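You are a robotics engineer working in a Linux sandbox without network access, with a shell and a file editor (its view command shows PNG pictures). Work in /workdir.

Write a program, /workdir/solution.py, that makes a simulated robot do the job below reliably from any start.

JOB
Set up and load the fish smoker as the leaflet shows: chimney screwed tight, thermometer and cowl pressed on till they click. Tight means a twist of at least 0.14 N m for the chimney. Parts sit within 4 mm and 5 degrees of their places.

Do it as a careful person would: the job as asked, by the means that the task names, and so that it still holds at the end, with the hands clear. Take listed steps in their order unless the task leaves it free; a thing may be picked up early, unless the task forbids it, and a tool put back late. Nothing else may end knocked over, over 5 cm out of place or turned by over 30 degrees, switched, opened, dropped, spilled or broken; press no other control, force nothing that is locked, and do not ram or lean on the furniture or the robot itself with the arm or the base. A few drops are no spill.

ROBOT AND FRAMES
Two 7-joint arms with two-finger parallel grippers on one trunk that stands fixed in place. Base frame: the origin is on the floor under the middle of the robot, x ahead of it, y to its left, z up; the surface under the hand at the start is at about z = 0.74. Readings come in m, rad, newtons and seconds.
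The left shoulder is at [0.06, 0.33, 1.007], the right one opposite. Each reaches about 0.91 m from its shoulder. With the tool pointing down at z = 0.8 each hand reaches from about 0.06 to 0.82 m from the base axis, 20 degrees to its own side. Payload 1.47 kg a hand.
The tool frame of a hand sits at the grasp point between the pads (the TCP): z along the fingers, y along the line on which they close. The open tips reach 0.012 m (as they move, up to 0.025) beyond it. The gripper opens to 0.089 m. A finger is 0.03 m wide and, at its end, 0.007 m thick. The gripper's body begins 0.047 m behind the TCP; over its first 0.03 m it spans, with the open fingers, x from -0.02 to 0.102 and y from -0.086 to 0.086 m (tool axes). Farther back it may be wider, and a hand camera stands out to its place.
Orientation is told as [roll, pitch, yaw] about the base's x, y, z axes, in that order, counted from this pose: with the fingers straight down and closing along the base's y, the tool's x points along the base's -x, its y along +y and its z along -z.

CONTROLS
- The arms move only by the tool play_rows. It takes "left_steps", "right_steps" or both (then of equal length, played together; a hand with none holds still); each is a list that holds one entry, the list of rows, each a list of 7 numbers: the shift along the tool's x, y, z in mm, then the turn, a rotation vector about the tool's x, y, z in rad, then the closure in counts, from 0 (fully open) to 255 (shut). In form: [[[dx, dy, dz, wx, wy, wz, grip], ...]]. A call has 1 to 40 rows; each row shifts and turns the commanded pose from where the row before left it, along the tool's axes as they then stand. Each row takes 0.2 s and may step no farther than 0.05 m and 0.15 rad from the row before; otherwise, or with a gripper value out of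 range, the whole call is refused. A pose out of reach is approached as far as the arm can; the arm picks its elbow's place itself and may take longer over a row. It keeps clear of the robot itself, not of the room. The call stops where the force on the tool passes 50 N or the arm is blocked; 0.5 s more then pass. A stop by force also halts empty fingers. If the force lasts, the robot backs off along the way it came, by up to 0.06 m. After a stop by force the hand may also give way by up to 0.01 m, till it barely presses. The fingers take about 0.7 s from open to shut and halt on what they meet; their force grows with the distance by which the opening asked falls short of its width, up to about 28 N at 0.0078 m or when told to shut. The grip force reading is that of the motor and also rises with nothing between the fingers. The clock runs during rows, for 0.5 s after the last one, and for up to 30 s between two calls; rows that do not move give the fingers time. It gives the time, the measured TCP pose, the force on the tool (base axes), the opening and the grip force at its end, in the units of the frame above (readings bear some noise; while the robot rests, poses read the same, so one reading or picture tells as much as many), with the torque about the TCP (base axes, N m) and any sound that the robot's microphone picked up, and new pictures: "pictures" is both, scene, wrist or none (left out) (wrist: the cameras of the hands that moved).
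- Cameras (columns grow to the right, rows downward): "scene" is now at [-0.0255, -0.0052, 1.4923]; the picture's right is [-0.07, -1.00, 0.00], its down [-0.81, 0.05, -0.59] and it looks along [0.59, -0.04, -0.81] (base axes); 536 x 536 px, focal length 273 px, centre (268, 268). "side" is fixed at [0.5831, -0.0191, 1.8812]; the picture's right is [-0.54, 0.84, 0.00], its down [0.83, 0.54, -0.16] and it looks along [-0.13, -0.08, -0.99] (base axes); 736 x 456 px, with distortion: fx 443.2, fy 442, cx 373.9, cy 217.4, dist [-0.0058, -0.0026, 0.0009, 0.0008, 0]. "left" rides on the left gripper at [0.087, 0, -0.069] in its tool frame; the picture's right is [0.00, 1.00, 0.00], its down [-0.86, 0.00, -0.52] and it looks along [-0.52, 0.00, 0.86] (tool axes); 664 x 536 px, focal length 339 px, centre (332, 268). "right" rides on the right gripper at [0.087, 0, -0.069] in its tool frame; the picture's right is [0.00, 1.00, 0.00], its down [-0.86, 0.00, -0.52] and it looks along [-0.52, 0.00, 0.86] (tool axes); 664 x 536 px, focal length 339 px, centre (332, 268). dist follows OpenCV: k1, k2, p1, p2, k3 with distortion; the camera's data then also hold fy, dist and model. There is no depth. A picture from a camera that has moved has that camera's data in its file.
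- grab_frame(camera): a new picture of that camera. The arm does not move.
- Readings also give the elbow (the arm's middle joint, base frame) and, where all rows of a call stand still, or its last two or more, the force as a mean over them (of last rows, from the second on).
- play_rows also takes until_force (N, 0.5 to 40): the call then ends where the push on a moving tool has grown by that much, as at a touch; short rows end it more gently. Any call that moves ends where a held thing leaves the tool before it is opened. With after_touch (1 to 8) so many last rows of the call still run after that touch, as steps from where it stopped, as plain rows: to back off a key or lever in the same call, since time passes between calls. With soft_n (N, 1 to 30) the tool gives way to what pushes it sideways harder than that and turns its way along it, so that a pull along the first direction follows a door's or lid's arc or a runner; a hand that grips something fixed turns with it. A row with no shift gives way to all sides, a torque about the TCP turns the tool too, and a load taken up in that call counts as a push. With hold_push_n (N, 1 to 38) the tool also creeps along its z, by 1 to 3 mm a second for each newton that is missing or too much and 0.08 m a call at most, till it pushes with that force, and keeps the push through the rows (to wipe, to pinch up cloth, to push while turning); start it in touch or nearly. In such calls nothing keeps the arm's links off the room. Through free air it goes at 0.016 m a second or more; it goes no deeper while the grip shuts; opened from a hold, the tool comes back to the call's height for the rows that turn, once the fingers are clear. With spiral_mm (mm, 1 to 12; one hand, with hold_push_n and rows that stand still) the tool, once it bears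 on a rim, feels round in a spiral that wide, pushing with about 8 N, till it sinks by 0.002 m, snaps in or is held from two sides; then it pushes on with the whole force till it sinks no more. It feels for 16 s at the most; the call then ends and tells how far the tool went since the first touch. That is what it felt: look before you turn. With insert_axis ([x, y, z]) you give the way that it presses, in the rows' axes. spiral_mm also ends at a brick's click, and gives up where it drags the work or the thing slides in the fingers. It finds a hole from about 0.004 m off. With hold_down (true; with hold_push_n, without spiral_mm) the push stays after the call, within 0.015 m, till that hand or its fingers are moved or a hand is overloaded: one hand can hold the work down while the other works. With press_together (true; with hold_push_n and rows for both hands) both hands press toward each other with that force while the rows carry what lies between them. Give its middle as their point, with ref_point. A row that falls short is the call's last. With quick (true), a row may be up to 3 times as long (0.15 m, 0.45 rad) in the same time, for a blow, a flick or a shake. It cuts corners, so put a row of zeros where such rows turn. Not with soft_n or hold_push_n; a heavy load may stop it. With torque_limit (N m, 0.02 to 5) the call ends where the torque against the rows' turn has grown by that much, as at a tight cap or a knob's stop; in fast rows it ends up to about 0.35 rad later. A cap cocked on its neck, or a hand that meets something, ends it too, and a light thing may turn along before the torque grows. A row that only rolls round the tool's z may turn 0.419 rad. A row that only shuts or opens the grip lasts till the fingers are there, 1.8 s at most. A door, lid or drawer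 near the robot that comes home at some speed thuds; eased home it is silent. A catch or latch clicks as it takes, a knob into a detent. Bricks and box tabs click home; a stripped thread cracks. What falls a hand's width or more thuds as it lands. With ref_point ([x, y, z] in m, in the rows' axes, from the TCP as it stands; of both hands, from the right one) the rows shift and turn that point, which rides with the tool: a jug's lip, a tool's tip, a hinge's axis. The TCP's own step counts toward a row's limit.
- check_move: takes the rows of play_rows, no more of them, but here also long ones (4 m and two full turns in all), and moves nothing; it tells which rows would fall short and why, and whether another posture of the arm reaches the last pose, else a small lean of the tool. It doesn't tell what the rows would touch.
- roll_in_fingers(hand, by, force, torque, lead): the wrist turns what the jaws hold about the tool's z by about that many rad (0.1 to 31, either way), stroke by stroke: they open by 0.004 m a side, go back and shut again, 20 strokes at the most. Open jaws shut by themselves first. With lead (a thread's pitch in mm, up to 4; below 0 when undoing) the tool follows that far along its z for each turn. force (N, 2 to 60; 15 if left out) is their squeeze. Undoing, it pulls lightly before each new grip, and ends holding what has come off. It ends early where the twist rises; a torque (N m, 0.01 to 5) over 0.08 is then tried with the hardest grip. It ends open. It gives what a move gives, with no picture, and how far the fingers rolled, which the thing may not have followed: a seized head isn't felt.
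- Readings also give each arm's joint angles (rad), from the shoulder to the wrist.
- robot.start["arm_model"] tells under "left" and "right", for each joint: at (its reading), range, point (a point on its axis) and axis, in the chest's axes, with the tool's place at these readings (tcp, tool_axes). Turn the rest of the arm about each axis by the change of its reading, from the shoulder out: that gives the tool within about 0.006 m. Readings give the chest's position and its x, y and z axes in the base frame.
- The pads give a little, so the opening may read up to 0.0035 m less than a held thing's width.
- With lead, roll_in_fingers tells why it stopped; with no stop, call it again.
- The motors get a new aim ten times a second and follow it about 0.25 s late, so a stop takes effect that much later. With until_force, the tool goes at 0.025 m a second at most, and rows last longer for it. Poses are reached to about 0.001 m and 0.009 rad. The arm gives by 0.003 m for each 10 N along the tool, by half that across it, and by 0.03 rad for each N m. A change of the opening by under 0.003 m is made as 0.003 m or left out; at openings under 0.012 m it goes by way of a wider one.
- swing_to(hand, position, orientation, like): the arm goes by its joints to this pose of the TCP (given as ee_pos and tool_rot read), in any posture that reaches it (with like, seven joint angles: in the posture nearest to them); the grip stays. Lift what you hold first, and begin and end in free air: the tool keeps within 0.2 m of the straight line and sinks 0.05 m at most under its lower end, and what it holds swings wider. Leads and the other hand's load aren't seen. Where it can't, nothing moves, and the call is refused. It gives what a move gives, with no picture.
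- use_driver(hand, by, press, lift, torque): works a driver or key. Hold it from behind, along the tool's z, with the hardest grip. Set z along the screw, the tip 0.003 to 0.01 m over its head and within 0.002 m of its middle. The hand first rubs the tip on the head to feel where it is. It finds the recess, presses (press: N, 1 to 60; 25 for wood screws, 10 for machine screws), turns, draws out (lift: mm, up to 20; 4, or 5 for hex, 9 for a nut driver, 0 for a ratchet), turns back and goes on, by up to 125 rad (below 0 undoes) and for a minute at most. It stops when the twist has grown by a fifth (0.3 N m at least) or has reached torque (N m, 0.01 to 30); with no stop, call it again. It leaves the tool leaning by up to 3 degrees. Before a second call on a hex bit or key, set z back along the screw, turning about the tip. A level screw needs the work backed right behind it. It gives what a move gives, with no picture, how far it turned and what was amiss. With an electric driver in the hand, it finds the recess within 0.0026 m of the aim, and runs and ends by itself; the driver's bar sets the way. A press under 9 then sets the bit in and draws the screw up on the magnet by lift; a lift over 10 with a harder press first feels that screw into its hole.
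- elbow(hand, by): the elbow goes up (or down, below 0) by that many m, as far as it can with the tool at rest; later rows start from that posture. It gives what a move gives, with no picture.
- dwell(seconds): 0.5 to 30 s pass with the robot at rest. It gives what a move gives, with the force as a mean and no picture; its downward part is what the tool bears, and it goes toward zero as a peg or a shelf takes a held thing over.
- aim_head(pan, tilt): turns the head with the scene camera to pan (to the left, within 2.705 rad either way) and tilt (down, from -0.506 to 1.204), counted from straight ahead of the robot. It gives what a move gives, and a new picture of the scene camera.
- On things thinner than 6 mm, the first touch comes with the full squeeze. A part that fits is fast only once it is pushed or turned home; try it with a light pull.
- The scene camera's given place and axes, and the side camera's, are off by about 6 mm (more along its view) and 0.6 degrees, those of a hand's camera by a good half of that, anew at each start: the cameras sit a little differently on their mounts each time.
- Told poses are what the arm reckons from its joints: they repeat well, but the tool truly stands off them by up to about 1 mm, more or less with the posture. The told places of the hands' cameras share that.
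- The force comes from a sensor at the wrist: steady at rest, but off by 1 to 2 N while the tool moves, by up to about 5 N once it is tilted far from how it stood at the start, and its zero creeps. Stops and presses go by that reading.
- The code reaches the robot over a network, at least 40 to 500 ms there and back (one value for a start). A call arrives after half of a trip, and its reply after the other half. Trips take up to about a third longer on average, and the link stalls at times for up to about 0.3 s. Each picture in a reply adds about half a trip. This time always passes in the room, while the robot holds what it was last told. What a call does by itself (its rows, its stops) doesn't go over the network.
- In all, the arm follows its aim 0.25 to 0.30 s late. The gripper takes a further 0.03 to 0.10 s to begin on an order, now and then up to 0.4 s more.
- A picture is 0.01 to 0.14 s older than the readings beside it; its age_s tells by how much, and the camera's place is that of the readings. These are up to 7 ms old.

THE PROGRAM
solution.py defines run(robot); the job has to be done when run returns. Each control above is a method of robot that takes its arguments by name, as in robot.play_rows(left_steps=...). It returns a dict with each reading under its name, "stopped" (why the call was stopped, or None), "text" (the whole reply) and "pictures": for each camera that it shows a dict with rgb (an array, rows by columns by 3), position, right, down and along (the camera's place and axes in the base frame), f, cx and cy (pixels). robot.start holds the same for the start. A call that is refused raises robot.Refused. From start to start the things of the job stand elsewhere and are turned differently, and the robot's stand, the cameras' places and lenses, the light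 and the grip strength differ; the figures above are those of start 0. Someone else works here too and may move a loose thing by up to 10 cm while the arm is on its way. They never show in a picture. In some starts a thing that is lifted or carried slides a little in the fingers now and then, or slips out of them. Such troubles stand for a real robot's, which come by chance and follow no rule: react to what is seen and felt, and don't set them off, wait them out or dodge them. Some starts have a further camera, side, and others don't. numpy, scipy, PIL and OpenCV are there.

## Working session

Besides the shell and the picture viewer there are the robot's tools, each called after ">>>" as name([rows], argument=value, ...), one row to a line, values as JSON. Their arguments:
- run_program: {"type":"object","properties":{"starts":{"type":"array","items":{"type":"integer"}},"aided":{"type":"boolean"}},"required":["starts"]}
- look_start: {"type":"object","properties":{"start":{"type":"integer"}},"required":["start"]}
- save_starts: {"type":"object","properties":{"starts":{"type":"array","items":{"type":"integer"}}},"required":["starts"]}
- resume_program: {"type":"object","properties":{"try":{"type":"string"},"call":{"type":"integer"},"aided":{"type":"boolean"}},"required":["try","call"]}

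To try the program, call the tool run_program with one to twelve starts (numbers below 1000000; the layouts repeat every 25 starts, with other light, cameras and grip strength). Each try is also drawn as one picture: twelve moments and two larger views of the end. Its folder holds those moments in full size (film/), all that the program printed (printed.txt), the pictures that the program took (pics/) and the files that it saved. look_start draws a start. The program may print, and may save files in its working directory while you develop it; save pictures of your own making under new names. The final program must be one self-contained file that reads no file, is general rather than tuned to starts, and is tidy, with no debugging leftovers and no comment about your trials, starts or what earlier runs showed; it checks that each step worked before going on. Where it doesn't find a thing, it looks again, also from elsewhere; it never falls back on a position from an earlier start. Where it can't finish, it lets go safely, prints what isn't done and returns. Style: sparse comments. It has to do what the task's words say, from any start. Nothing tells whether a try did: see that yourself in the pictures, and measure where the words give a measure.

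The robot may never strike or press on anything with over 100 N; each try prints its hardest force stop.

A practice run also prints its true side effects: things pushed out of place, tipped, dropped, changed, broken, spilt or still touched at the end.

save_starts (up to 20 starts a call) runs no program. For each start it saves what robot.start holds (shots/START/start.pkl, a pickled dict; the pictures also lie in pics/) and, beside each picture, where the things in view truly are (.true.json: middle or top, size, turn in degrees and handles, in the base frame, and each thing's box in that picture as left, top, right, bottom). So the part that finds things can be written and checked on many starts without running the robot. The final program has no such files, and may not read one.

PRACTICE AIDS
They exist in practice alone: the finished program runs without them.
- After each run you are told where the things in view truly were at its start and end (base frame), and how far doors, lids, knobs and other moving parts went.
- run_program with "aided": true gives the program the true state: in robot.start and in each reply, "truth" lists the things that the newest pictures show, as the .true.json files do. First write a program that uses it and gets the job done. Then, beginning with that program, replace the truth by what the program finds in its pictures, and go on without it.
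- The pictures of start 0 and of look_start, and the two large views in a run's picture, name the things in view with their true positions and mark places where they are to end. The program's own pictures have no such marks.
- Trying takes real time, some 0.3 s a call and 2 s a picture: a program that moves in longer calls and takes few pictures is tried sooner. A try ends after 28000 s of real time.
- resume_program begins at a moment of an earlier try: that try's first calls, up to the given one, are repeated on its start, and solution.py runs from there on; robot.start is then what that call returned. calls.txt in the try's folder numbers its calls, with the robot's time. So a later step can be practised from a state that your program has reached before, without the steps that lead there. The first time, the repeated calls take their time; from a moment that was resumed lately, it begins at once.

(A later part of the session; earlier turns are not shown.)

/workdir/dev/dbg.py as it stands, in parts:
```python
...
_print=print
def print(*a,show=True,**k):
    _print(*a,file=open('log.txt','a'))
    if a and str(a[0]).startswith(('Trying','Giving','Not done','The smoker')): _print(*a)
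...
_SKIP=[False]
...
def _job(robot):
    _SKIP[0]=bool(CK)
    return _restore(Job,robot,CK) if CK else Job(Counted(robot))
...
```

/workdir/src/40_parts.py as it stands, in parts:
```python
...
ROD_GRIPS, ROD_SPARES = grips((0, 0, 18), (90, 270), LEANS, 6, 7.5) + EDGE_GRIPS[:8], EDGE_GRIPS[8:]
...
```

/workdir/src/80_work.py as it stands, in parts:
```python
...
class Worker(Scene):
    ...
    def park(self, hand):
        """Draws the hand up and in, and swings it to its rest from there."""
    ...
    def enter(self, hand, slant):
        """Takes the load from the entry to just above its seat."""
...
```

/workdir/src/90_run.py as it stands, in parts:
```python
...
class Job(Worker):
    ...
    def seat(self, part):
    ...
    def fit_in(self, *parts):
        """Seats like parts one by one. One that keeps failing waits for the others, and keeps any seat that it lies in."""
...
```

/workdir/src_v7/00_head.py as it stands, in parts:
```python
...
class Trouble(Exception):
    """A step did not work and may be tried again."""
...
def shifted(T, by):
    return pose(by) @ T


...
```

>>> run_program(starts=[176,226,169,168,163,155,156])

```text
start 176: the program ran to its end; ended at 1390 s after 567 calls; force stops 0; side effects: none; picture: runs/048_start176/film.png
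truly, at the start (base frame, m): fire box middle [0.656, -0.205, 0.767], turned 10.0 degrees; drip plate middle [0.523, 0.17, 0.764], turned -94.0 degrees; smoke chamber middle [0.686, -0.482, 0.811], turned -87.0 degrees; wood chip pan middle [0.472, 0.038, 0.755], turned -94.0 degrees; wood chip pan middle [0.553, 0.033, 0.755], turned -94.0 degrees; sprat rod middle [0.691, 0.206, 0.81], turned -94.0 degrees; salmon rod middle [0.679, 0.043, 0.814], turned -94.0 degrees; sprat rod middle [0.688, 0.165, 0.81], turned -94.0 degrees; sprat rod middle [0.685, 0.125, 0.81], turned -94.0 degrees; salmon rod middle [0.677, 0.002, 0.814], turned -94.0 degrees; sprat rod middle [0.682, 0.084, 0.81], turned -94.0 degrees; smoker lid middle [0.515, -0.492, 0.764], turned -87.0 degrees; thermometer middle [0.428, -0.04, 0.752], turned 89.0 degrees; chimney middle [0.431, -0.184, 0.763], turned -122.0 degrees; chimney cowl middle [0.474, -0.265, 0.766], turned -88.0 degrees; rod stand middle [0.599, 0.11, 0.792], turned -94.0 degrees
truly, at the end (base frame, m): fire box middle [0.656, -0.205, 0.767], turned 10.0 degrees; drip plate middle [0.656, -0.204, 0.791], turned -170.0 degrees; smoke chamber middle [0.655, -0.205, 0.852], turned -170.0 degrees; wood chip pan middle [0.686, -0.199, 0.76], turned -170.0 degrees; wood chip pan middle [0.626, -0.211, 0.76], turned -170.0 degrees; sprat rod middle [0.577, -0.219, 0.86], turned -170.0 degrees; salmon rod middle [0.702, -0.196, 0.864], turned 10.0 degrees; sprat rod middle [0.64, -0.209, 0.86], turned 10.0 degrees; sprat rod middle [0.671, -0.202, 0.86], turned 10.0 degrees; salmon rod middle [0.608, -0.214, 0.864], turned -170.0 degrees; sprat rod middle [0.734, -0.191, 0.86], turned 10.0 degrees; smoker lid middle [0.655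, -0.205, 0.935], turned -171.0 degrees; thermometer middle [0.718, -0.194, 0.928], turned 45.0 degrees; chimney middle [0.588, -0.216, 0.95], turned -149.0 degrees; chimney cowl middle [0.588, -0.216, 0.981], turned 131.0 degrees; fittings holder middle [0.473, -0.197, 0.763], turned -88.0 degrees
The smoker is set up and loaded.

start 226: the program ran to its end; ended at 1278 s after 556 calls; force stops 0; side effects: none; picture: runs/048_start226/film.png
truly, at the start (base frame, m): fire box middle [0.656, -0.205, 0.767], turned 10.0 degrees; drip plate middle [0.523, 0.17, 0.764], turned -94.0 degrees; smoke chamber middle [0.686, -0.482, 0.811], turned -87.0 degrees; wood chip pan middle [0.472, 0.038, 0.755], turned -94.0 degrees; wood chip pan middle [0.553, 0.033, 0.755], turned -94.0 degrees; sprat rod middle [0.691, 0.206, 0.81], turned -94.0 degrees; salmon rod middle [0.679, 0.043, 0.814], turned -94.0 degrees; sprat rod middle [0.688, 0.165, 0.81], turned -94.0 degrees; sprat rod middle [0.685, 0.125, 0.81], turned -94.0 degrees; salmon rod middle [0.677, 0.002, 0.814], turned -94.0 degrees; sprat rod middle [0.682, 0.084, 0.81], turned -94.0 degrees; smoker lid middle [0.515, -0.492, 0.764], turned -87.0 degrees; thermometer middle [0.428, -0.04, 0.752], turned 89.0 degrees; chimney middle [0.431, -0.184, 0.763], turned -122.0 degrees; chimney cowl middle [0.474, -0.265, 0.766], turned -88.0 degrees; fittings holder middle [0.472, -0.197, 0.763], turned -88.0 degrees
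truly, at the end (base frame, m): fire box middle [0.656, -0.205, 0.767], turned 10.0 degrees; drip plate middle [0.656, -0.204, 0.791], turned -170.0 degrees; smoke chamber middle [0.656, -0.206, 0.852], turned -170.0 degrees; wood chip pan middle [0.686, -0.2, 0.76], turned -170.0 degrees; wood chip pan middle [0.626, -0.21, 0.76], turned -170.0 degrees; sprat rod middle [0.577, -0.221, 0.86], turned -170.0 degrees; salmon rod middle [0.703, -0.197, 0.864], turned 10.0 degrees; sprat rod middle [0.64, -0.209, 0.86], turned 10.0 degrees; sprat rod middle [0.672, -0.204, 0.86], turned 10.0 degrees; salmon rod middle [0.609, -0.215, 0.864], turned -170.0 degrees; sprat rod middle [0.734, -0.192, 0.86], turned 10.0 degrees; smoker lid middle [0.656, -0.207, 0.935], turned -170.0 degrees; thermometer middle [0.719, -0.196, 0.928], turned 46.0 degrees; chimney middle [0.589, -0.219, 0.95], turned -151.0 degrees; chimney cowl middle [0.589, -0.219, 0.981], turned 69.0 degrees; fittings holder middle [0.472, -0.197, 0.763], turned -88.0 degrees
The smoker is set up and loaded.

start 169: the program ran to its end; ended at 1181 s after 559 calls; force stops 0; side effects: none; picture: runs/048_start169/film.png
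truly, at the start (base frame, m): fire box middle [0.662, -0.138, 0.767], turned 24.0 degrees; drip plate middle [0.534, 0.241, 0.765], turned 96.0 degrees; smoke chamber middle [0.711, -0.464, 0.811], turned -91.0 degrees; wood chip pan middle [0.48, 0.074, 0.755], turned -89.0 degrees; wood chip pan middle [0.562, 0.075, 0.755], turned -89.0 degrees; sprat rod middle [0.685, 0.259, 0.81], turned -89.0 degrees; salmon rod middle [0.687, 0.095, 0.814], turned -89.0 degrees; sprat rod middle [0.685, 0.218, 0.81], turned -89.0 degrees; sprat rod middle [0.686, 0.177, 0.81], turned -89.0 degrees; salmon rod middle [0.687, 0.054, 0.814], turned -89.0 degrees; sprat rod middle [0.686, 0.136, 0.81], turned -89.0 degrees; smoker lid middle [0.539, -0.461, 0.764], turned -91.0 degrees; thermometer middle [0.466, -0.1, 0.778], turned -91.0 degrees; chimney middle [0.438, -0.162, 0.769], turned 1.0 degrees; chimney cowl middle [0.447, -0.247, 0.766], turned -122.0 degrees; fittings holder middle [0.465, -0.168, 0.763], turned -91.0 degrees
truly, at the end (base frame, m): fire box middle [0.662, -0.138, 0.767], turned 24.0 degrees; drip plate middle [0.663, -0.139, 0.791], turned 24.0 degrees; smoke chamber middle [0.662, -0.139, 0.852], turned -156.0 degrees; wood chip pan middle [0.634, -0.151, 0.76], turned -156.0 degrees; wood chip pan middle [0.69, -0.125, 0.76], turned -156.0 degrees; sprat rod middle [0.59, -0.172, 0.86], turned -156.0 degrees; salmon rod middle [0.619, -0.159, 0.864], turned 24.0 degrees; sprat rod middle [0.648, -0.145, 0.86], turned -156.0 degrees; sprat rod middle [0.677, -0.132, 0.86], turned -156.0 degrees; salmon rod middle [0.707, -0.119, 0.864], turned -156.0 degrees; sprat rod middle [0.735, -0.106, 0.86], turned -155.0 degrees; smoker lid middle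 [0.662, -0.139, 0.935], turned -156.0 degrees; thermometer middle [0.72, -0.113, 0.928], turned -36.0 degrees; chimney middle [0.6, -0.166, 0.95], turned 113.0 degrees; chimney cowl middle [0.6, -0.166, 0.981], turned 172.0 degrees
The smoker is set up and loaded.

start 168: the program ran to its end; ended at 1213 s after 568 calls; force stops 1, the hardest at 50 N; side effects: none; picture: runs/048_start168/film.png
truly, at the start (base frame, m): fire box middle [0.689, -0.184, 0.767], turned -93.0 degrees; drip plate middle [0.526, 0.152, 0.765], turned 2.0 degrees; smoke chamber middle [0.731, -0.515, 0.811], turned -91.0 degrees; wood chip pan middle [0.517, 0.032, 0.755], turned -88.0 degrees; wood chip pan middle [0.599, 0.034, 0.755], turned -88.0 degrees; sprat rod middle [0.719, 0.219, 0.81], turned -88.0 degrees; salmon rod middle [0.723, 0.056, 0.814], turned -88.0 degrees; sprat rod middle [0.72, 0.178, 0.81], turned -88.0 degrees; sprat rod middle [0.721, 0.137, 0.81], turned -88.0 degrees; salmon rod middle [0.724, 0.015, 0.814], turned -88.0 degrees; sprat rod middle [0.722, 0.097, 0.81], turned -88.0 degrees; smoker lid middle [0.559, -0.512, 0.764], turned -91.0 degrees; thermometer middle [0.504, -0.045, 0.769], turned 173.0 degrees; chimney middle [0.464, -0.164, 0.757], turned -40.0 degrees; chimney cowl middle [0.531, -0.302, 0.762], turned -22.0 degrees; fittings holder middle [0.532, -0.189, 0.763], turned -91.0 degrees
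truly, at the end (base frame, m): fire box middle [0.689, -0.184, 0.767], turned -93.0 degrees; drip plate middle [0.69, -0.184, 0.791], turned 87.0 degrees; smoke chamber middle [0.69, -0.184, 0.852], turned -93.0 degrees; wood chip pan middle [0.689, -0.215, 0.76], turned -93.0 degrees; wood chip pan middle [0.692, -0.154, 0.76], turned -93.0 degrees; sprat rod middle [0.693, -0.104, 0.86], turned -92.0 degrees; salmon rod middle [0.693, -0.136, 0.864], turned -93.0 degrees; sprat rod middle [0.69, -0.168, 0.86], turned -93.0 degrees; sprat rod middle [0.689, -0.199, 0.86], turned -93.0 degrees; salmon rod middle [0.688, -0.232, 0.864], turned -93.0 degrees; sprat rod middle [0.686, -0.264, 0.86], turned -93.0 degrees; smoker lid middle [0.69, -0.183, 0.935], turned -93.0 degrees; thermometer middle [0.693, -0.12, 0.928], turned -110.0 degrees; chimney middle [0.686, -0.251, 0.95], turned 156.0 degrees; chimney cowl middle [0.686, -0.251, 0.981], turned 3.0 degrees
The smoker is set up and loaded.

start 163: the program ran to its end; ended at 1192 s after 559 calls; force stops 0; side effects: none; picture: runs/048_start163/film.png
truly, at the start (base frame, m): fire box middle [0.623, -0.04, 0.767], turned -90.0 degrees; drip plate middle [0.466, 0.329, 0.766], turned 86.0 degrees; smoke chamber middle [0.7, -0.349, 0.811], turned -81.0 degrees; wood chip pan middle [0.483, 0.165, 0.755], turned -89.0 degrees; wood chip pan middle [0.565, 0.167, 0.755], turned -89.0 degrees; sprat rod middle [0.686, 0.352, 0.81], turned -89.0 degrees; salmon rod middle [0.69, 0.188, 0.814], turned -89.0 degrees; sprat rod middle [0.687, 0.311, 0.81], turned -89.0 degrees; sprat rod middle [0.688, 0.27, 0.81], turned -89.0 degrees; salmon rod middle [0.691, 0.147, 0.814],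 turned -89.0 degrees; sprat rod middle [0.689, 0.229, 0.81], turned -89.0 degrees; smoker lid middle [0.53, -0.378, 0.764], turned -81.0 degrees; thermometer middle [0.476, 0.087, 0.759], turned -94.0 degrees; chimney middle [0.482, -0.048, 0.769], turned 6.0 degrees; chimney cowl middle [0.471, -0.124, 0.766], turned 7.0 degrees; fittings holder middle [0.462, -0.054, 0.763], turned -93.0 degrees
truly, at the end (base frame, m): fire box middle [0.623, -0.04, 0.767], turned -90.0 degrees; drip plate middle [0.624, -0.04, 0.791], turned 90.0 degrees; smoke chamber middle [0.623, -0.041, 0.852], turned -90.0 degrees; wood chip pan middle [0.623, -0.072, 0.76], turned -90.0 degrees; wood chip pan middle [0.623, -0.009, 0.76], turned -90.0 degrees; sprat rod middle [0.623, -0.025, 0.86], turned -90.0 degrees; salmon rod middle [0.623, -0.088, 0.864], turned -90.0 degrees; sprat rod middle [0.623, -0.057, 0.86], turned -90.0 degrees; sprat rod middle [0.623, 0.039, 0.86], turned -90.0 degrees; salmon rod middle [0.623, 0.007, 0.864], turned -90.0 degrees; sprat rod middle [0.623, -0.121, 0.86], turned -90.0 degrees; smoker lid middle [0.623, -0.041, 0.935], turned -90.0 degrees; thermometer middle [0.623, 0.023, 0.928], turned -53.0 degrees; chimney middle [0.622, -0.109, 0.95], turned 117.0 degrees; chimney cowl middle [0.622, -0.109, 0.981], turned 123.0 degrees
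The smoker is set up and loaded.

start 155: the program ran to its end; ended at 1572 s after 720 calls; force stops 0; side effects: none; picture: runs/048_start155/film.png
truly, at the start (base frame, m): fire box middle [0.623, -0.04, 0.767], turned -90.0 degrees; drip plate middle [0.546, 0.342, 0.765], turned 54.0 degrees; smoke chamber middle [0.714, -0.37, 0.811], turned -91.0 degrees; wood chip pan middle [0.503, 0.193, 0.755], turned -91.0 degrees; wood chip pan middle [0.585, 0.191, 0.755], turned -91.0 degrees; sprat rod middle [0.714, 0.371, 0.81], turned -91.0 degrees; salmon rod middle [0.71, 0.207, 0.814], turned -91.0 degrees; sprat rod middle [0.713, 0.33, 0.81], turned -91.0 degrees; sprat rod middle [0.712, 0.289, 0.81], turned -91.0 degrees; salmon rod middle [0.709, 0.166, 0.814], turned -91.0 degrees; sprat rod middle [0.711, 0.248, 0.81], turned -91.0 degrees; smoker lid middle [0.542, -0.366, 0.764], turned -91.0 degrees; thermometer middle [0.496, 0.076, 0.757], turned 175.0 degrees; chimney middle [0.416, -0.01, 0.757], turned -14.0 degrees; chimney cowl middle [0.497, -0.108, 0.766], turned -32.0 degrees; fittings holder middle [0.474, -0.031, 0.763], turned -92.0 degrees
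truly, at the end (base frame, m): fire box middle [0.623, -0.04, 0.767], turned -90.0 degrees; drip plate middle [0.624, -0.041, 0.791], turned 90.0 degrees; smoke chamber middle [0.622, -0.04, 0.852], turned -90.0 degrees; wood chip pan middle [0.622, -0.07, 0.76], turned -90.0 degrees; wood chip pan middle [0.623, -0.008, 0.76], turned -90.0 degrees; sprat rod middle [0.623, 0.04, 0.86], turned -90.0 degrees; salmon rod middle [0.623, 0.008, 0.864], turned -90.0 degrees; sprat rod middle [0.623, -0.024, 0.86], turned -90.0 degrees; sprat rod middle [0.623, -0.056, 0.86], turned -90.0 degrees; salmon rod middle [0.623, -0.088, 0.864], turned -90.0 degrees; sprat rod middle [0.623, -0.12, 0.86], turned -90.0 degrees; smoker lid middle [0.622, -0.04, 0.935], turned -90.0 degrees; thermometer middle [0.622, 0.023, 0.928], turned -36.0 degrees; chimney middle [0.622, -0.108, 0.95], turned 39.0 degrees; chimney cowl middle [0.622, -0.108, 0.981], turned -59.0 degrees
Trying again: the right hand was held up: stopped in row 5 (right hand): the held thing left the tool; the commanded pose is now the measured one.
The smoker is set up and loaded.

start 156: the program ran to its end; ended at 1318 s after 633 calls; force stops 0; side effects: none; picture: runs/048_start156/film.png
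truly, at the start (base frame, m): fire box middle [0.564, -0.114, 0.767], turned 180.0 degrees; drip plate middle [0.4, 0.213, 0.765], turned 30.0 degrees; smoke chamber middle [0.603, -0.46, 0.811], turned -90.0 degrees; wood chip pan middle [0.383, 0.08, 0.755], turned -88.0 degrees; wood chip pan middle [0.465, 0.083, 0.755], turned -88.0 degrees; sprat rod middle [0.583, 0.27, 0.81], turned -88.0 degrees; salmon rod middle [0.589, 0.106, 0.814], turned -88.0 degrees; sprat rod middle [0.585, 0.229, 0.81], turned -88.0 degrees; sprat rod middle [0.586, 0.188, 0.81], turned -88.0 degrees; salmon rod middle [0.59, 0.065, 0.814], turned -88.0 degrees; sprat rod middle [0.588, 0.147, 0.81], turned -88.0 degrees; smoker lid middle [0.431, -0.462, 0.764], turned -90.0 degrees; thermometer middle [0.353, -0.003, 0.767], turned 39.0 degrees; chimney middle [0.337, -0.138, 0.769], turned -72.0 degrees; chimney cowl middle [0.352, -0.208, 0.766], turned -88.0 degrees; fittings holder middle [0.35, -0.14, 0.763], turned -88.0 degrees
truly, at the end (base frame, m): fire box middle [0.564, -0.114, 0.767], turned 180.0 degrees; drip plate middle [0.564, -0.115, 0.791], turned -1.0 degrees; smoke chamber middle [0.564, -0.114, 0.852], turned 179.0 degrees; wood chip pan middle [0.594, -0.115, 0.76], turned 180.0 degrees; wood chip pan middle [0.534, -0.114, 0.76], turned -1.0 degrees; salmon rod middle [0.613, -0.114, 0.864], turned -1.0 degrees; sprat rod middle [0.548, -0.114, 0.86], turned 179.0 degrees; sprat rod middle [0.581, -0.114, 0.86], turned -1.0 degrees; salmon rod middle [0.517, -0.114, 0.864], turned 179.0 degrees; sprat rod middle [0.644, -0.116, 0.86], turned -1.0 degrees; smoker lid middle [0.564, -0.114, 0.935], turned 179.0 degrees; thermometer middle [0.628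, -0.115, 0.928], turned -43.0 degrees; chimney middle [0.496, -0.113, 0.95], turned 148.0 degrees; chimney cowl middle [0.496, -0.113, 0.981], turned -149.0 degrees; smoker tray middle [0.516, -0.461, 0.746], turned -90.0 degrees
Trying again: the right hand was held up: stopped in row 7 (right hand): the held thing left the tool; the commanded pose is now the measured one.
The smoker is set up and loaded.
```

```bash
cd /workdir; python dev/tx.py 48 | cut -c1-220; grep -E "misfit|Trying|study" runs/048_start156/log.txt; grep -E "Trying|study" runs/048_start155/log.txt;  grep -E "grip sprat|down sprat|misfit sprat" runs/048_start176/log.txt runs/048_start226/log.txt| cut -c1-170
```

```text
start155 10 left hand out of reach, approached as far as the arm can: row 1
start155 14 left hand out of reach, approached as far as the arm can: row 1
start155 24 right hand out of reach, approached as far as the arm can: row 1
start155 27 right hand out of reach, approached as far as the arm can: row 1
start155 44 right hand out of reach, approached as far as the arm can: row 1
start155 55 right hand out of reach, approached as far as the arm can: row 1
start155 177 left hand out of reach, approached as far as the arm can: row 1
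start155 181 left hand out of reach, approached as far as the arm can: row 1
start155 191 right hand out of reach, approached as far as the arm can: row 1
start155 194 right hand out of reach, approached as far as the arm can: row 1
start155 208 right hand out of reach, approached as far as the arm can: row 1
start155 218 right hand out of reach, approached as far as the arm can: row 1
start155 421 stopped in row 5 (right hand): the held thing left the tool; the commanded pose is now the measured one
start155 432 left hand out of reach, approached as far as the arm can: row 1
start155 436 left hand out of reach, approached as far as the arm can: row 1
start155 446 right hand out of reach, approached as far as the arm can: row 1
start155 449 right hand out of reach, approached as far as the arm can: row 1
start155 488 left hand out of reach, approached as far as the arm can: row 1
start155 492 left hand out of reach, approached as far as the arm can: row 1
start155 502 right hand out of reach, approached as far as the arm can: row 1
start155 505 right hand out of reach, approached as far as the arm can: row 1
start155 535 left hand out of reach, approached as far as the arm can: row 1
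start155 540 left hand out of reach, approached as far as the arm can: row 1
start155 609 left hand out of reach, approached as far as the arm can: row 1
start155 612 left hand out of reach, approached as far as the arm can: row 1
start155 615 left hand out of reach, approached as far as the arm can: row 1
start155 628 left hand out of reach, approached as far as the arm can: row 1
start155 632 left hand out of reach, approached as far as the arm can: row 1
start155 642 right hand out of reach, approached as far as the arm can: row 1
start155 645 right hand out of reach, approached as far as the arm can: row 1
start156 2 right hand out of reach, approached as far as the arm can: row 1
start156 11 left hand out of reach, approached as far as the arm can: row 1
start156 15 left hand out of reach, approached as far as the arm can: row 1
start156 25 right hand out of reach, approached as far as the arm can: row 1
start156 28 right hand out of reach, approached as far as the arm can: row 1
start156 33 left hand out of reach, approached as far as the arm can: row 1
start156 38 left hand out of reach, approached as far as the arm can: row 1
start156 41 left hand out of reach, approached as far as the arm can: row 1
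start156 49 right hand out of reach, approached as far as the arm can: row 1
start156 64 left hand out of reach, approached as far as the arm can: row 1
start156 67 left hand out of reach, approached as far as the arm can: row 1
start156 71 left hand out of reach, approached as far as the arm can: row 1
start156 296 right hand out of reach, approached as far as the arm can: row 1
start156 311 right hand out of reach, approached as far as the arm can: row 1
start156 322 right hand out of reach, approached as far as the arm can: row 1
start156 367 heard: thud
start156 367 stopped in row 7 (right hand): the held thing left the tool; the commanded pose is now the measured one
start156 378 left hand out of reach, approached as far as the arm can: row 1
start156 382 left hand out of reach, approached as far as the arm can: row 1
start156 392 right hand out of reach, approached as far as the arm can: row 1
start156 395 right hand out of reach, approached as far as the arm can: row 1
start156 435 left hand out of reach, approached as far as the arm can: row 1
start156 439 left hand out of reach, approached as far as the arm can: row 1
start156 449 right hand out of reach, approached as far as the arm can: row 1
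start156 452 right hand out of reach, approached as far as the arm can: row 1
start156 549 left hand out of reach, approached as far as the arm can: row 1
start156 566 right hand out of reach, approached as far as the arm can: row 1
start156 581 right hand out of reach, approached as far as the arm can: row 1
start156 583 right hand out of reach, approached as far as the arm can: row 1
start156 586 right hand out of reach, approached as far as the arm can: row 1
start156 603 left hand out of reach, approached as far as the arm can: row 1
start156 606 left hand out of reach, approached as far as the arm can: row 1
start163 2 right hand out of reach, approached as far as the arm can: row 1
start163 12 left hand out of reach, approached as far as the arm can: row 1
start163 16 left hand out of reach, approached as far as the arm can: row 1
start163 26 right hand out of reach, approached as far as the arm can: row 1
start163 29 right hand out of reach, approached as far as the arm can: row 1
start163 51 left hand out of reach, approached as far as the arm can: row 1
start163 75 right hand out of reach, approached as far as the arm can: row 1
start163 101 right hand out of reach, approached as far as the arm can: row 1
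start163 379 left hand out of reach, approached as far as the arm can: row 1
start163 383 left hand out of reach, approached as far as the arm can: row 1
start163 393 right hand out of reach, approached as far as the arm can: row 1
start163 396 right hand out of reach, approached as far as the arm can: row 1
start163 484 right hand out of reach, approached as far as the arm can: row 1
start168 2 right hand out of reach, approached as far as the arm can: row 1
start168 11 left hand out of reach, approached as far as the arm can: row 1
start168 15 left hand out of reach, approached as far as the arm can: row 1
start168 25 right hand out of reach, approached as far as the arm can: row 1
start168 28 right hand out of reach, approached as far as the arm can: row 1
start168 47 left hand out of reach, approached as far as the arm can: row 1
start168 50 left hand out of reach, approached as far as the arm can: row 1
start168 108 right hand out of reach, approached as far as the arm can: row 1
start168 110 right hand out of reach, approached as far as the arm can: row 1
start168 198 left hand out of reach, approached as far as the arm can: row 1
start168 242 right hand out of reach, approached as far as the arm can: row 1
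start168 382 left hand out of reach, approached as far as the arm can: row 1
start168 386 left hand out of reach, approached as far as the arm can: row 1
start168 396 right hand out of reach, approached as far as the arm can: row 1
start168 399 right hand out of reach, approached as far as the arm can: row 1
start168 478 stopped in row 14 (right hand): the force on the tool passed its limit at 50 N (the readings are from after the stop); the commanded pose is now the m
start168 493 left hand out of reach, approached as far as the arm can: row 1
start168 496 left hand out of reach, approached as far as the arm can: row 1
start168 513 right hand out of reach, approached as far as the arm can: row 1
start168 544 right hand out of reach, approached as far as the arm can: row 1
start169 2 right hand out of reach, approached as far as the arm can: row 1
start169 11 left hand out of reach, approached as far as the arm can: row 1
start169 15 left hand out of reach, approached as far as the arm can: row 1
start169 25 right hand out of reach, approached as far as the arm can: row 1
start169 28 right hand out of reach, approached as far as the arm can: row 1
start169 189 left hand out of reach, approached as far as the arm can: row 1
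start169 233 right hand out of reach, approached as far as the arm can: row 1
start169 236 right hand out of reach, approached as far as the arm can: row 1
start169 314 left hand out of reach, approached as far as the arm can: row 1
start169 333 right hand out of reach, approached as far as the arm can: row 1
start169 385 left hand out of reach, approached as far as the arm can: row 1
start169 389 left hand out of reach, approached as far as the arm can: row 1
start169 399 right hand out of reach, approached as far as the arm can: row 1
start169 402 right hand out of reach, approached as far as the arm can: row 1
start169 407 left hand out of reach, approached as far as the arm can: row 1
start169 412 left hand out of reach, approached as far as the arm can: row 1
start169 414 left hand out of reach, approached as far as the arm can: row 1
start169 417 left hand out of reach, approached as far as the arm can: row 1
start169 452 left hand out of reach, approached as far as the arm can: row 1
start169 455 left hand out of reach, approached as far as the arm can: row 1
start176 2 right hand out of reach, approached as far as the arm can: row 1
start176 11 left hand out of reach, approached as far as the arm can: row 1
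start176 15 left hand out of reach, approached as far as the arm can: row 1
start176 25 right hand out of reach, approached as far as the arm can: row 1
start176 28 right hand out of reach, approached as far as the arm can: row 1
start176 33 left hand out of reach, approached as far as the arm can: row 1
start176 39 left hand out of reach, approached as far as the arm can: row 1
start176 41 left hand out of reach, approached as far as the arm can: row 1
start176 233 left hand out of reach, approached as far as the arm can: row 1
start176 239 right hand out of reach, approached as far as the arm can: row 1
start176 242 right hand out of reach, approached as far as the arm can: row 1
start176 254 right hand out of reach, approached as far as the arm can: row 1
start176 256 right hand out of reach, approached as far as the arm can: row 1
start176 385 left hand out of reach, approached as far as the arm can: row 1
start176 389 left hand out of reach, approached as far as the arm can: row 1
start176 399 right hand out of reach, approached as far as the arm can: row 1
start176 402 right hand out of reach, approached as far as the arm can: row 1
start176 438 right hand out of reach, approached as far as the arm can: row 1
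start176 440 right hand out of reach, approached as far as the arm can: row 1
start176 446 right hand out of reach, approached as far as the arm can: row 1
start176 449 right hand out of reach, approached as far as the arm can: row 1
start176 456 left hand out of reach, approached as far as the arm can: row 1
start176 465 left hand out of reach, approached as far as the arm can: row 1
start176 477 right hand out of reach, approached as far as the arm can: row 1
start176 490 left hand out of reach, approached as far as the arm can: row 1
start226 2 right hand out of reach, approached as far as the arm can: row 1
start226 12 left hand out of reach, approached as far as the arm can: row 1
start226 16 left hand out of reach, approached as far as the arm can: row 1
start226 26 right hand out of reach, approached as far as the arm can: row 1
start226 29 right hand out of reach, approached as far as the arm can: row 1
start226 53 right hand out of reach, approached as far as the arm can: row 1
start226 229 left hand out of reach, approached as far as the arm can: row 1
start226 235 right hand out of reach, approached as far as the arm can: row 1
start226 238 right hand out of reach, approached as far as the arm can: row 1
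start226 250 right hand out of reach, approached as far as the arm can: row 1
start226 252 right hand out of reach, approached as far as the arm can: row 1
start226 379 left hand out of reach, approached as far as the arm can: row 1
start226 383 left hand out of reach, approached as far as the arm can: row 1
start226 393 right hand out of reach, approached as far as the arm can: row 1
start226 396 right hand out of reach, approached as far as the arm can: row 1
start226 432 right hand out of reach, approached as far as the arm can: row 1
start226 434 right hand out of reach, approached as far as the arm can: row 1
start226 440 right hand out of reach, approached as far as the arm can: row 1
start226 443 right hand out of reach, approached as far as the arm can: row 1
start226 447 left hand out of reach, approached as far as the arm can: row 1
start226 450 left hand out of reach, approached as far as the arm can: row 1
start226 467 right hand out of reach, approached as far as the arm can: row 1
start226 484 right hand out of reach, approached as far as the arm can: row 1
100/45 1 study chimney (array([ 336.7, -138.2,  768.4]), [-0.95, -0.3, 0.02]) 0.64
161/60 2 study thermometer (array([353.,  -3., 766.]), [-0.01, 0.38, -0.92]) 0.67
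202/76 3 study cowl (array([ 352.2, -208.5,  765.6]), [-0.0, 0.01, 1.0]) 0.73
264/107 misfit pan [0.2 1.4 0.9]
302/133 misfit pan [1.8 0.3 1.4]
340/159 misfit plate [ 1.1 -0.2  0.2]
385/185 misfit chamber [ 0.5 -1.   0.1]
435/211 misfit sprat [ 0.6 -0.1  0.3]
477/237 misfit sprat [ 1.1 -0.1  1.1]
524/265 misfit sprat [0.4 0.1 0.5]
565/291 misfit sprat [ 0.5 -0.7  0.5]
619/323 misfit salmon [ 0.8 -0.2  0.2]
661/349 misfit salmon [0.5 0.5 0.3]
Trying again: the right hand was held up: stopped in row 7 (right hand): the held thing left the tool; the commanded pose is now the measured one.
784/427 misfit lid [ 0.6 -0.9  0.2]
882/468 92 study chimney (array([ 336.6, -138.2,  768.4]), [-0.95, -0.31, 0.02]) 0.64
942/483 93 study thermometer (array([352.6,  -3.6, 766.1]), [-0.01, 0.38, -0.92]) 0.63
977/496 94 study cowl (array([ 352.2, -208.5,  765.8]), [-0.0, 0.0, 1.0]) 0.72
96/40 1 study chimney (array([415.8,  -9.7, 756. ]), [-0.28, -0.96, 0.01]) 0.52
150/56 2 study thermometer (array([495.9,  75.6, 756.4]), [-0.14, -0.65, 0.75]) 0.71
190/69 3 study cowl (array([ 496.9, -108. ,  765. ]), [0.0, 0.0, 1.0]) 0.63
456/209 30 study thermometer (array([499.5,  69.5, 750.7]), [0.88, -0.12, 0.46]) 0.61
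Trying again: the right hand was held up: stopped in row 5 (right hand): the held thing left the tool; the commanded pose is now the measured one.
1011/518 97 study chimney (array([415.9,  -9.9, 755.6]), [-0.28, -0.96, 0.02]) 0.52
1067/531 98 study thermometer (array([500.1,  69.7, 749.8]), [0.87, -0.12, 0.48]) 0.65
1113/548 99 study cowl (array([ 496.9, -107.7,  765.3]), [0.03, -0.02, 1.0]) 0.61
1444/660 110 study thermometer (array([525.1, 245.8, 755. ]), [0.17, 0.86, 0.47]) 0.66
runs/048_start176/log.txt:457/191 grip sprat right 6.0 27.4 short -0.2 lean 26 [ 0.  -0.5  0. ] [ 0.6  0.8  0.   1.2 -0.4  0.8  1. ]
runs/048_start176/log.txt:479/199 down sprat [ 0.4 -0.1  1.7] [0.58, -0.14, 0.2] [ 0.2 -0.2 -0.1] stopped in row 16 (right hand): the forc
runs/048_start176/log.txt:485/204 misfit sprat [0.6 0.6 0.9]
runs/048_start176/log.txt:516/220 grip sprat left 6.0 26.9 short 0.2 lean 25 [ 0.7 -0.3  0.6] [-0.1  0.4  0.3  1.9 -0.5  0.4  0.5]
runs/048_start176/log.txt:537/228 down sprat [0.8 0.5 0.6] [0.1, -0.01, -0.07] [ 1.2 -0.3  0.6] stopped in row 18 (left hand): the force
runs/048_start176/log.txt:545/234 misfit sprat [ 0.7 -0.4  0.4]
runs/048_start176/log.txt:579/252 grip sprat right 6.0 27.5 short -0.2 lean 45 [ 0.6 -0.5  0.9] [ 0.8  1.   0.1  1.1 -1.   0.7  1.5]
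runs/048_start176/log.txt:603/262 down sprat [ 0.5 -0.3 -3.4] [0.73, 0.15, -0.15] [0.  0.1 4.2] 
runs/048_start176/log.txt:611/268 misfit sprat [ 0.8 -0.3  0.3]
runs/048_start176/log.txt:635/281 grip sprat right 6.0 27.2 short -0.3 lean 35 [ 0.3 -0.8 -0.2] [ 1.   0.9 -0.5  1.2 -0.1  0.6  1. ]
runs/048_start176/log.txt:656/289 down sprat [ 0.6 -0.2 -1.1] [0.63, 0.17, 0.1] [ 0.5 -0.4  0.2] stopped in row 18 (right hand): the forc
runs/048_start176/log.txt:662/294 misfit sprat [0.2 0.  0.5]
runs/048_start226/log.txt:421/187 grip sprat right 6.0 24.3 short -0.1 lean 25 [-0.2  0.3  0.3] [ 0.6  0.8  0.1  1.2 -0.5  0.8  1. ]
runs/048_start226/log.txt:442/195 down sprat [ 0.2  0.5 -0.8] [-0.37, 0.14, -0.25] [-1.5  1.3 -1.9] stopped in row 18 (right hand): the forc
runs/048_start226/log.txt:447/200 misfit sprat [ 0.3 -0.2  0.3]
runs/048_start226/log.txt:476/216 grip sprat left 6.0 24.0 short -1.3 lean 25 [0.  0.3 0.1] [-0.1  0.4  0.3  1.9 -0.5  0.4  0.5]
runs/048_start226/log.txt:495/224 down sprat [-0.4 -0.9 -0.9] [0.21, -0.08, 0.09] [ 0.7  0.2 -0.1] stopped in row 16 (left hand): the force
runs/048_start226/log.txt:502/230 misfit sprat [0.4 0.2 2. ]
runs/048_start226/log.txt:533/248 grip sprat right 6.0 24.9 short -0.5 lean 44 [-0.9 -0.3  0.6] [ 0.7  1.   0.1  1.1 -1.   0.7  1.5]
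runs/048_start226/log.txt:555/258 down sprat [-0.1  0.7  3.1] [-0.2, -0.31, -0.34] [-3.2  1.9 -3.7] stopped in row 13 (right hand): the forc
runs/048_start226/log.txt:560/263 misfit sprat [ 0.4 -0.4  0.5]
runs/048_start226/log.txt:582/276 grip sprat right 6.0 24.9 short -0.1 lean 35 [-0.4  0.4  0.2] [ 1.   0.9 -0.5  1.2 -0.1  0.6  0.9]
runs/048_start226/log.txt:602/284 down sprat [ 0.3 -0.2 -0.2] [-0.1, 0.14, -0.31] [-2.   2.1 -3.3] stopped in row 15 (right hand): the forc
runs/048_start226/log.txt:607/289 misfit sprat [0.3 0.1 0.1]
```

```bash
cd /workdir; python dev/tx.py 48 168 466 486 | cut -c1-200; grep -n "/4[6-8][0-9] " runs/048_start168/log.txt | cut -c1-200; grep -A22 "^--- 478 " runs/048_start168/texts.txt | cut -c1-400
```

```text
466 play_ l [0.4011,-0.1617,0.9106] [-0.332,-0.337,-1.349] [-0.5,-0.4,0.7] 0.0423 
467 play_ l [0.4114,-0.1458,0.948] [-0.332,-0.337,-1.349] [-0.4,-0.4,0.6] 0.0423 
468 play_ l [0.3664,-0.0393,1.0103] [-0.332,-0.337,-1.349] [-0.3,-0.7,0.7] 0.0423 
469 play_ l [0.3214,0.0674,1.0693] [-0.332,-0.337,-1.349] [-0.4,-0.4,0.7] 0.0423 
470 swing l [0.2995,0.4401,1.0795] [-0.001,0.004,3.141] [0.0,-0.3,0.4] 0.0423 
471 play_ r [0.5565,-0.2365,0.9954] [-0.555,-0.185,2.278] [-0.1,0.0,-0.7] 0.0272 
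472 play_ r [0.6866,-0.2517,1.0351] [-0.002,-0.002,1.518] [0.1,0.5,-0.5] 0.0272 
475 play_ r [0.6873,-0.2507,1.0094] [-0.004,0.026,1.527] [-0.1,0.4,-0.4] 0.0272 
477 play_ r [0.6878,-0.2498,1.0072] [0.005,0.024,1.518] [0.1,0.1,-0.7] 0.0272 
478 play_ r [0.6873,-0.2507,0.9969] [-0.002,0.023,1.524] [-0.3,0.1,0.7] 0.0268  stopped in row 14 (right hand): the force on the tool passed its limit at 50 N (the readin
482 roll_ r [0.6856,-0.2517,0.9947] [-0.01,0.021,0.492] [-0.1,0.3,0.3] 0.0413 
484 play_ r [0.6855,-0.2516,0.9945] [0.028,0.007,2.487] [0.0,0.3,0.0] 0.0281 
140:917/462 95 glance chimney [-2.  -0.5 -3.3 -0.1  0.9 -0. ] 0.48
141:923/465 grip chimney right 27.2 28.1 short -0.2 lean 72 [-1.7 -0.6  2.1] [-0.2  0.2 -0.1  2.3  1.   1.6 -0.7]
142:939/473 96 held chimney [-0.1 -0.2  0.4 -0.4  1.2 -0. ] 0.41
143:939/473 97 fit lid [-0.3  0.2 -2.1 -0.1 -0.1  0. ] 0.57
144:942/476 98 held chimney [ 0.3  0.1  0.3  0.3 -0.1  0. ] 0.44
145:942/476 99 fit lid [-0.  -0.  -2.1 -0.1 -0.2  0. ] 0.58
146:947/478 down chimney [-0.1 -0.4  7.9] [-0.03, -0.2, 0.1] [-0.3  0.1  0.7] stopped in row 14 (right hand): the forc
147:954/479 down chimney [-0.  -0.3  7.9] [-0.08, -0.08, -0.01] [-2.  -1.6  4.7] 
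148:961/480 down chimney [ 0.1 -0.4  7.9] [0.09, -0.09, -0.3] [-3.8 -1.   8.4] 
149:968/481 down chimney [ 0.1 -0.3  7.9] [-0.08, -0.08, 0.1] [-5.1 -1.8 12.1] 
150:1030/482 roll chimney 16.755 [ 685.6 -251.7  994.7] 
151:1053/483 roll chimney 18.674999999999997 [ 685.5 -251.6  994.5] the twist at the wrist rose to the torque asked for
152:1056/485 twist chimney 0.16
153:1057/486 twist chimney 0.28
--- 478 play_rows {'pictures': 'none', 'until_force': 10}
time: 947.2
left_ee_pos: [0.2996, 0.4403, 1.0798]
left_tool_rot: [-0.002, 0.004, -3.141]
left_force: [-0.2, -0.3, 0.5]
left_wrist_torque: [0.04, -0.03, 0.0]
left_opening: 0.0423
left_grasp_force: 0.0
left_joint angles: [-0.412, -0.737, -0.012, 2.337, -0.009, 1.536, -0.419]
left_elbow: [-0.0849, 0.267, 1.2589]
right_ee_pos: [0.6873, -0.2507, 0.9969]
right_tool_rot: [-0.002, 0.023, 1.524]
right_force: [-0.3, 0.1, 0.7]
right_wrist_torque: [-0.02, 0.0, 0.01]
right_opening: 0.0268
right_grasp_force: 28.0
right_joint angles: [0.045, 0.593, 0.14, 1.138, -0.101, 1.419, 1.796]
right_elbow: [0.2659, -0.3132, 1.221]
right joints allow a turn about the tool's z of: [1.396, -5.061]
chest position: [-0.0001, -0.0001, 1.007]
chest axes: [[1.0, 0.0, 0.0], [0.0, 1.0, 0.0], [0.0, 0.0, 1.0]]
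head pan, tilt: [-0.29, 0.716]
stops so far: 1, the hardest at 50 N
```

```bash
cd /workdir; for d in runs/03[4-9]_* runs/04[0-8]_*; do [ -f $d/texts.txt ] && grep -h -E "passed its limit" $d/texts.txt | sed "s|^|$d |" | cut -c1-140; done; grep -h "hardest press" runs/04[78]*/texts.txt | sort | uniq -c | sort -k1 -n | tail -8;  grep -A30 "^--- 478 " runs/048_start168/texts.txt | tail -9 | cut -c1-500
```

```text
runs/048_start168 stopped in row 14 (right hand): the force on the tool passed its limit at 50 N (the readings are from after the stop); the
stops so far: 1, the hardest at 50 N
stopped in row 14 (right hand): the force on the tool passed its limit at 50 N (the readings are from after the stop); the commanded pose is now the measured one
--- 479 play_rows {'pictures': 'none'}
time: 954.2
left_ee_pos: [0.2995, 0.4403, 1.0799]
left_tool_rot: [-0.002, 0.004, -3.141]
left_force: [0.0, -0.3, 0.5]
left_mean force: [-0.07, -0.27, 0.5]
left_wrist_torque: [0.04, -0.01, 0.0]
```

```bash
cd /workdir; ls runs/048_start176 | grep ck_; cat mk.sh; cat > dev/only.py <<'E'

def run(robot):
    J=_job(robot);_SKIP[0]=False
    Job.share=_share
    count=[0];enter=Job.enter;seat=Job.seat
    def flat_cost(c):
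        for g in ROD_GRIPS[:16]: g.cost+=c
    def ent(J,hand,slant):
        p=hand.load
        if p.base is J.chamber and p in J.sprats and sum(r.done for r in J.sprats)==1 and count[0]==0:
            count[0]=1;hand.origin=(shifted(hand.origin[0],900*X),None);raise Trouble('staged 1')
        if p.base is J.chamber and p in J.sprats and sum(r.done for r in J.sprats)==2 and count[0]==1:
            count[0]=2;o=[r for r in J.sprats if not r.done and r is not p][0];hand.origin=(o.seat,J.chamber);p.setbacks=1;raise Trouble('staged 2')
        enter(J,hand,slant)
    def st(J,p):
        edge=p in J.salmon or not any(r.done for r in J.sprats)
        flat_cost(20*edge)
        try: seat(J,p)
        finally: flat_cost(-20*edge)
    Job.enter,Job.seat=ent,st
    try:
        J.fit_in(*J.sprats);J.fit_in(*J.salmon)
    except Exception: print(traceback.format_exc());_print(traceback.format_exc())
    for h in J.hands: J.park(h)
E
CK=$(ls runs/048_start176/ck_*chamber.pkl) ./mk.sh dev/dbg.py dev/only.py
```

```text
ck_072_survey.pkl
ck_099_wood_chip_pan.pkl
ck_126_wood_chip_pan.pkl
ck_152_drip_plate.pkl
ck_178_smoke_chamber.pkl
ck_204_sprat_rod.pkl
ck_234_sprat_rod.pkl
ck_268_sprat_rod.pkl
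ck_294_sprat_rod.pkl
ck_320_salmon_rod.pkl
ck_346_salmon_rod.pkl
ck_377_smoker_lid.pkl
ck_447_survey.pkl
ck_508_chimney.pkl
ck_536_thermometer.pkl
ck_565_chimney_cowl.pkl
#!/bin/bash
# mk.sh [extra dev files] ; CK=path embeds a checkpoint ; without extras the log calls are stripped
if [ $# -eq 0 ]; then cat /workdir/src/*.py | grep -v '^ *self\.log(' > /workdir/solution.py
else cat /workdir/src/*.py "$@" > /workdir/solution.py; fi
if [ -n "$CK" ]; then echo "CKNAME='$CK';CK='$(base64 -w0 $CK)'" >> /workdir/solution.py; fi
python -c "import ast;ast.parse(open('/workdir/solution.py').read())"
```

>>> resume_program(try="048_start176", call=178)

```text
start 176: the program ran to its end; ended at 1486 s after 505 calls; force stops 0; side effects: none; picture: runs/049_start176/film.png
truly, at the start (base frame, m): fire box middle [0.656, -0.205, 0.767], turned 10.0 degrees; drip plate middle [0.523, 0.17, 0.764], turned -94.0 degrees; smoke chamber middle [0.686, -0.482, 0.811], turned -87.0 degrees; wood chip pan middle [0.472, 0.038, 0.755], turned -94.0 degrees; wood chip pan middle [0.553, 0.033, 0.755], turned -94.0 degrees; sprat rod middle [0.691, 0.206, 0.81], turned -94.0 degrees; salmon rod middle [0.679, 0.043, 0.814], turned -94.0 degrees; sprat rod middle [0.688, 0.165, 0.81], turned -94.0 degrees; sprat rod middle [0.685, 0.125, 0.81], turned -94.0 degrees; salmon rod middle [0.677, 0.002, 0.814], turned -94.0 degrees; sprat rod middle [0.682, 0.084, 0.81], turned -94.0 degrees; smoker lid middle [0.515, -0.492, 0.764], turned -87.0 degrees; thermometer middle [0.428, -0.04, 0.752], turned 89.0 degrees; chimney middle [0.431, -0.184, 0.763], turned -122.0 degrees; chimney cowl middle [0.474, -0.265, 0.766], turned -88.0 degrees; rod stand middle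 [0.599, 0.11, 0.792], turned -94.0 degrees
truly, at the end (base frame, m): fire box middle [0.656, -0.205, 0.767], turned 10.0 degrees; drip plate middle [0.656, -0.204, 0.791], turned -170.0 degrees; smoke chamber middle [0.655, -0.205, 0.852], turned -170.0 degrees; wood chip pan middle [0.686, -0.199, 0.76], turned -170.0 degrees; wood chip pan middle [0.626, -0.211, 0.76], turned -170.0 degrees; sprat rod middle [0.576, -0.219, 0.86], turned -170.0 degrees; salmon rod middle [0.702, -0.196, 0.864], turned -170.0 degrees; sprat rod middle [0.64, -0.208, 0.86], turned 10.0 degrees; sprat rod middle [0.671, -0.202, 0.86], turned 10.0 degrees; salmon rod middle [0.607, -0.213, 0.864], turned -170.0 degrees; sprat rod middle [0.733, -0.191, 0.86], turned 10.0 degrees; smoker lid middle [0.515, -0.492, 0.764], turned -87.0 degrees; thermometer middle [0.428, -0.04, 0.752], turned 90.0 degrees; chimney middle [0.431, -0.184, 0.763], turned -122.0 degrees; chimney cowl middle [0.474, -0.265, 0.766], turned -88.0 degrees; fittings holder middle [0.472, -0.197, 0.763], turned -88.0 degrees
Trying again: the sprat rod does not go down into its place.
Trying again: the sprat rod does not go down into its place.
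Trying again: staged 1.
Trying again: staged 2.
```

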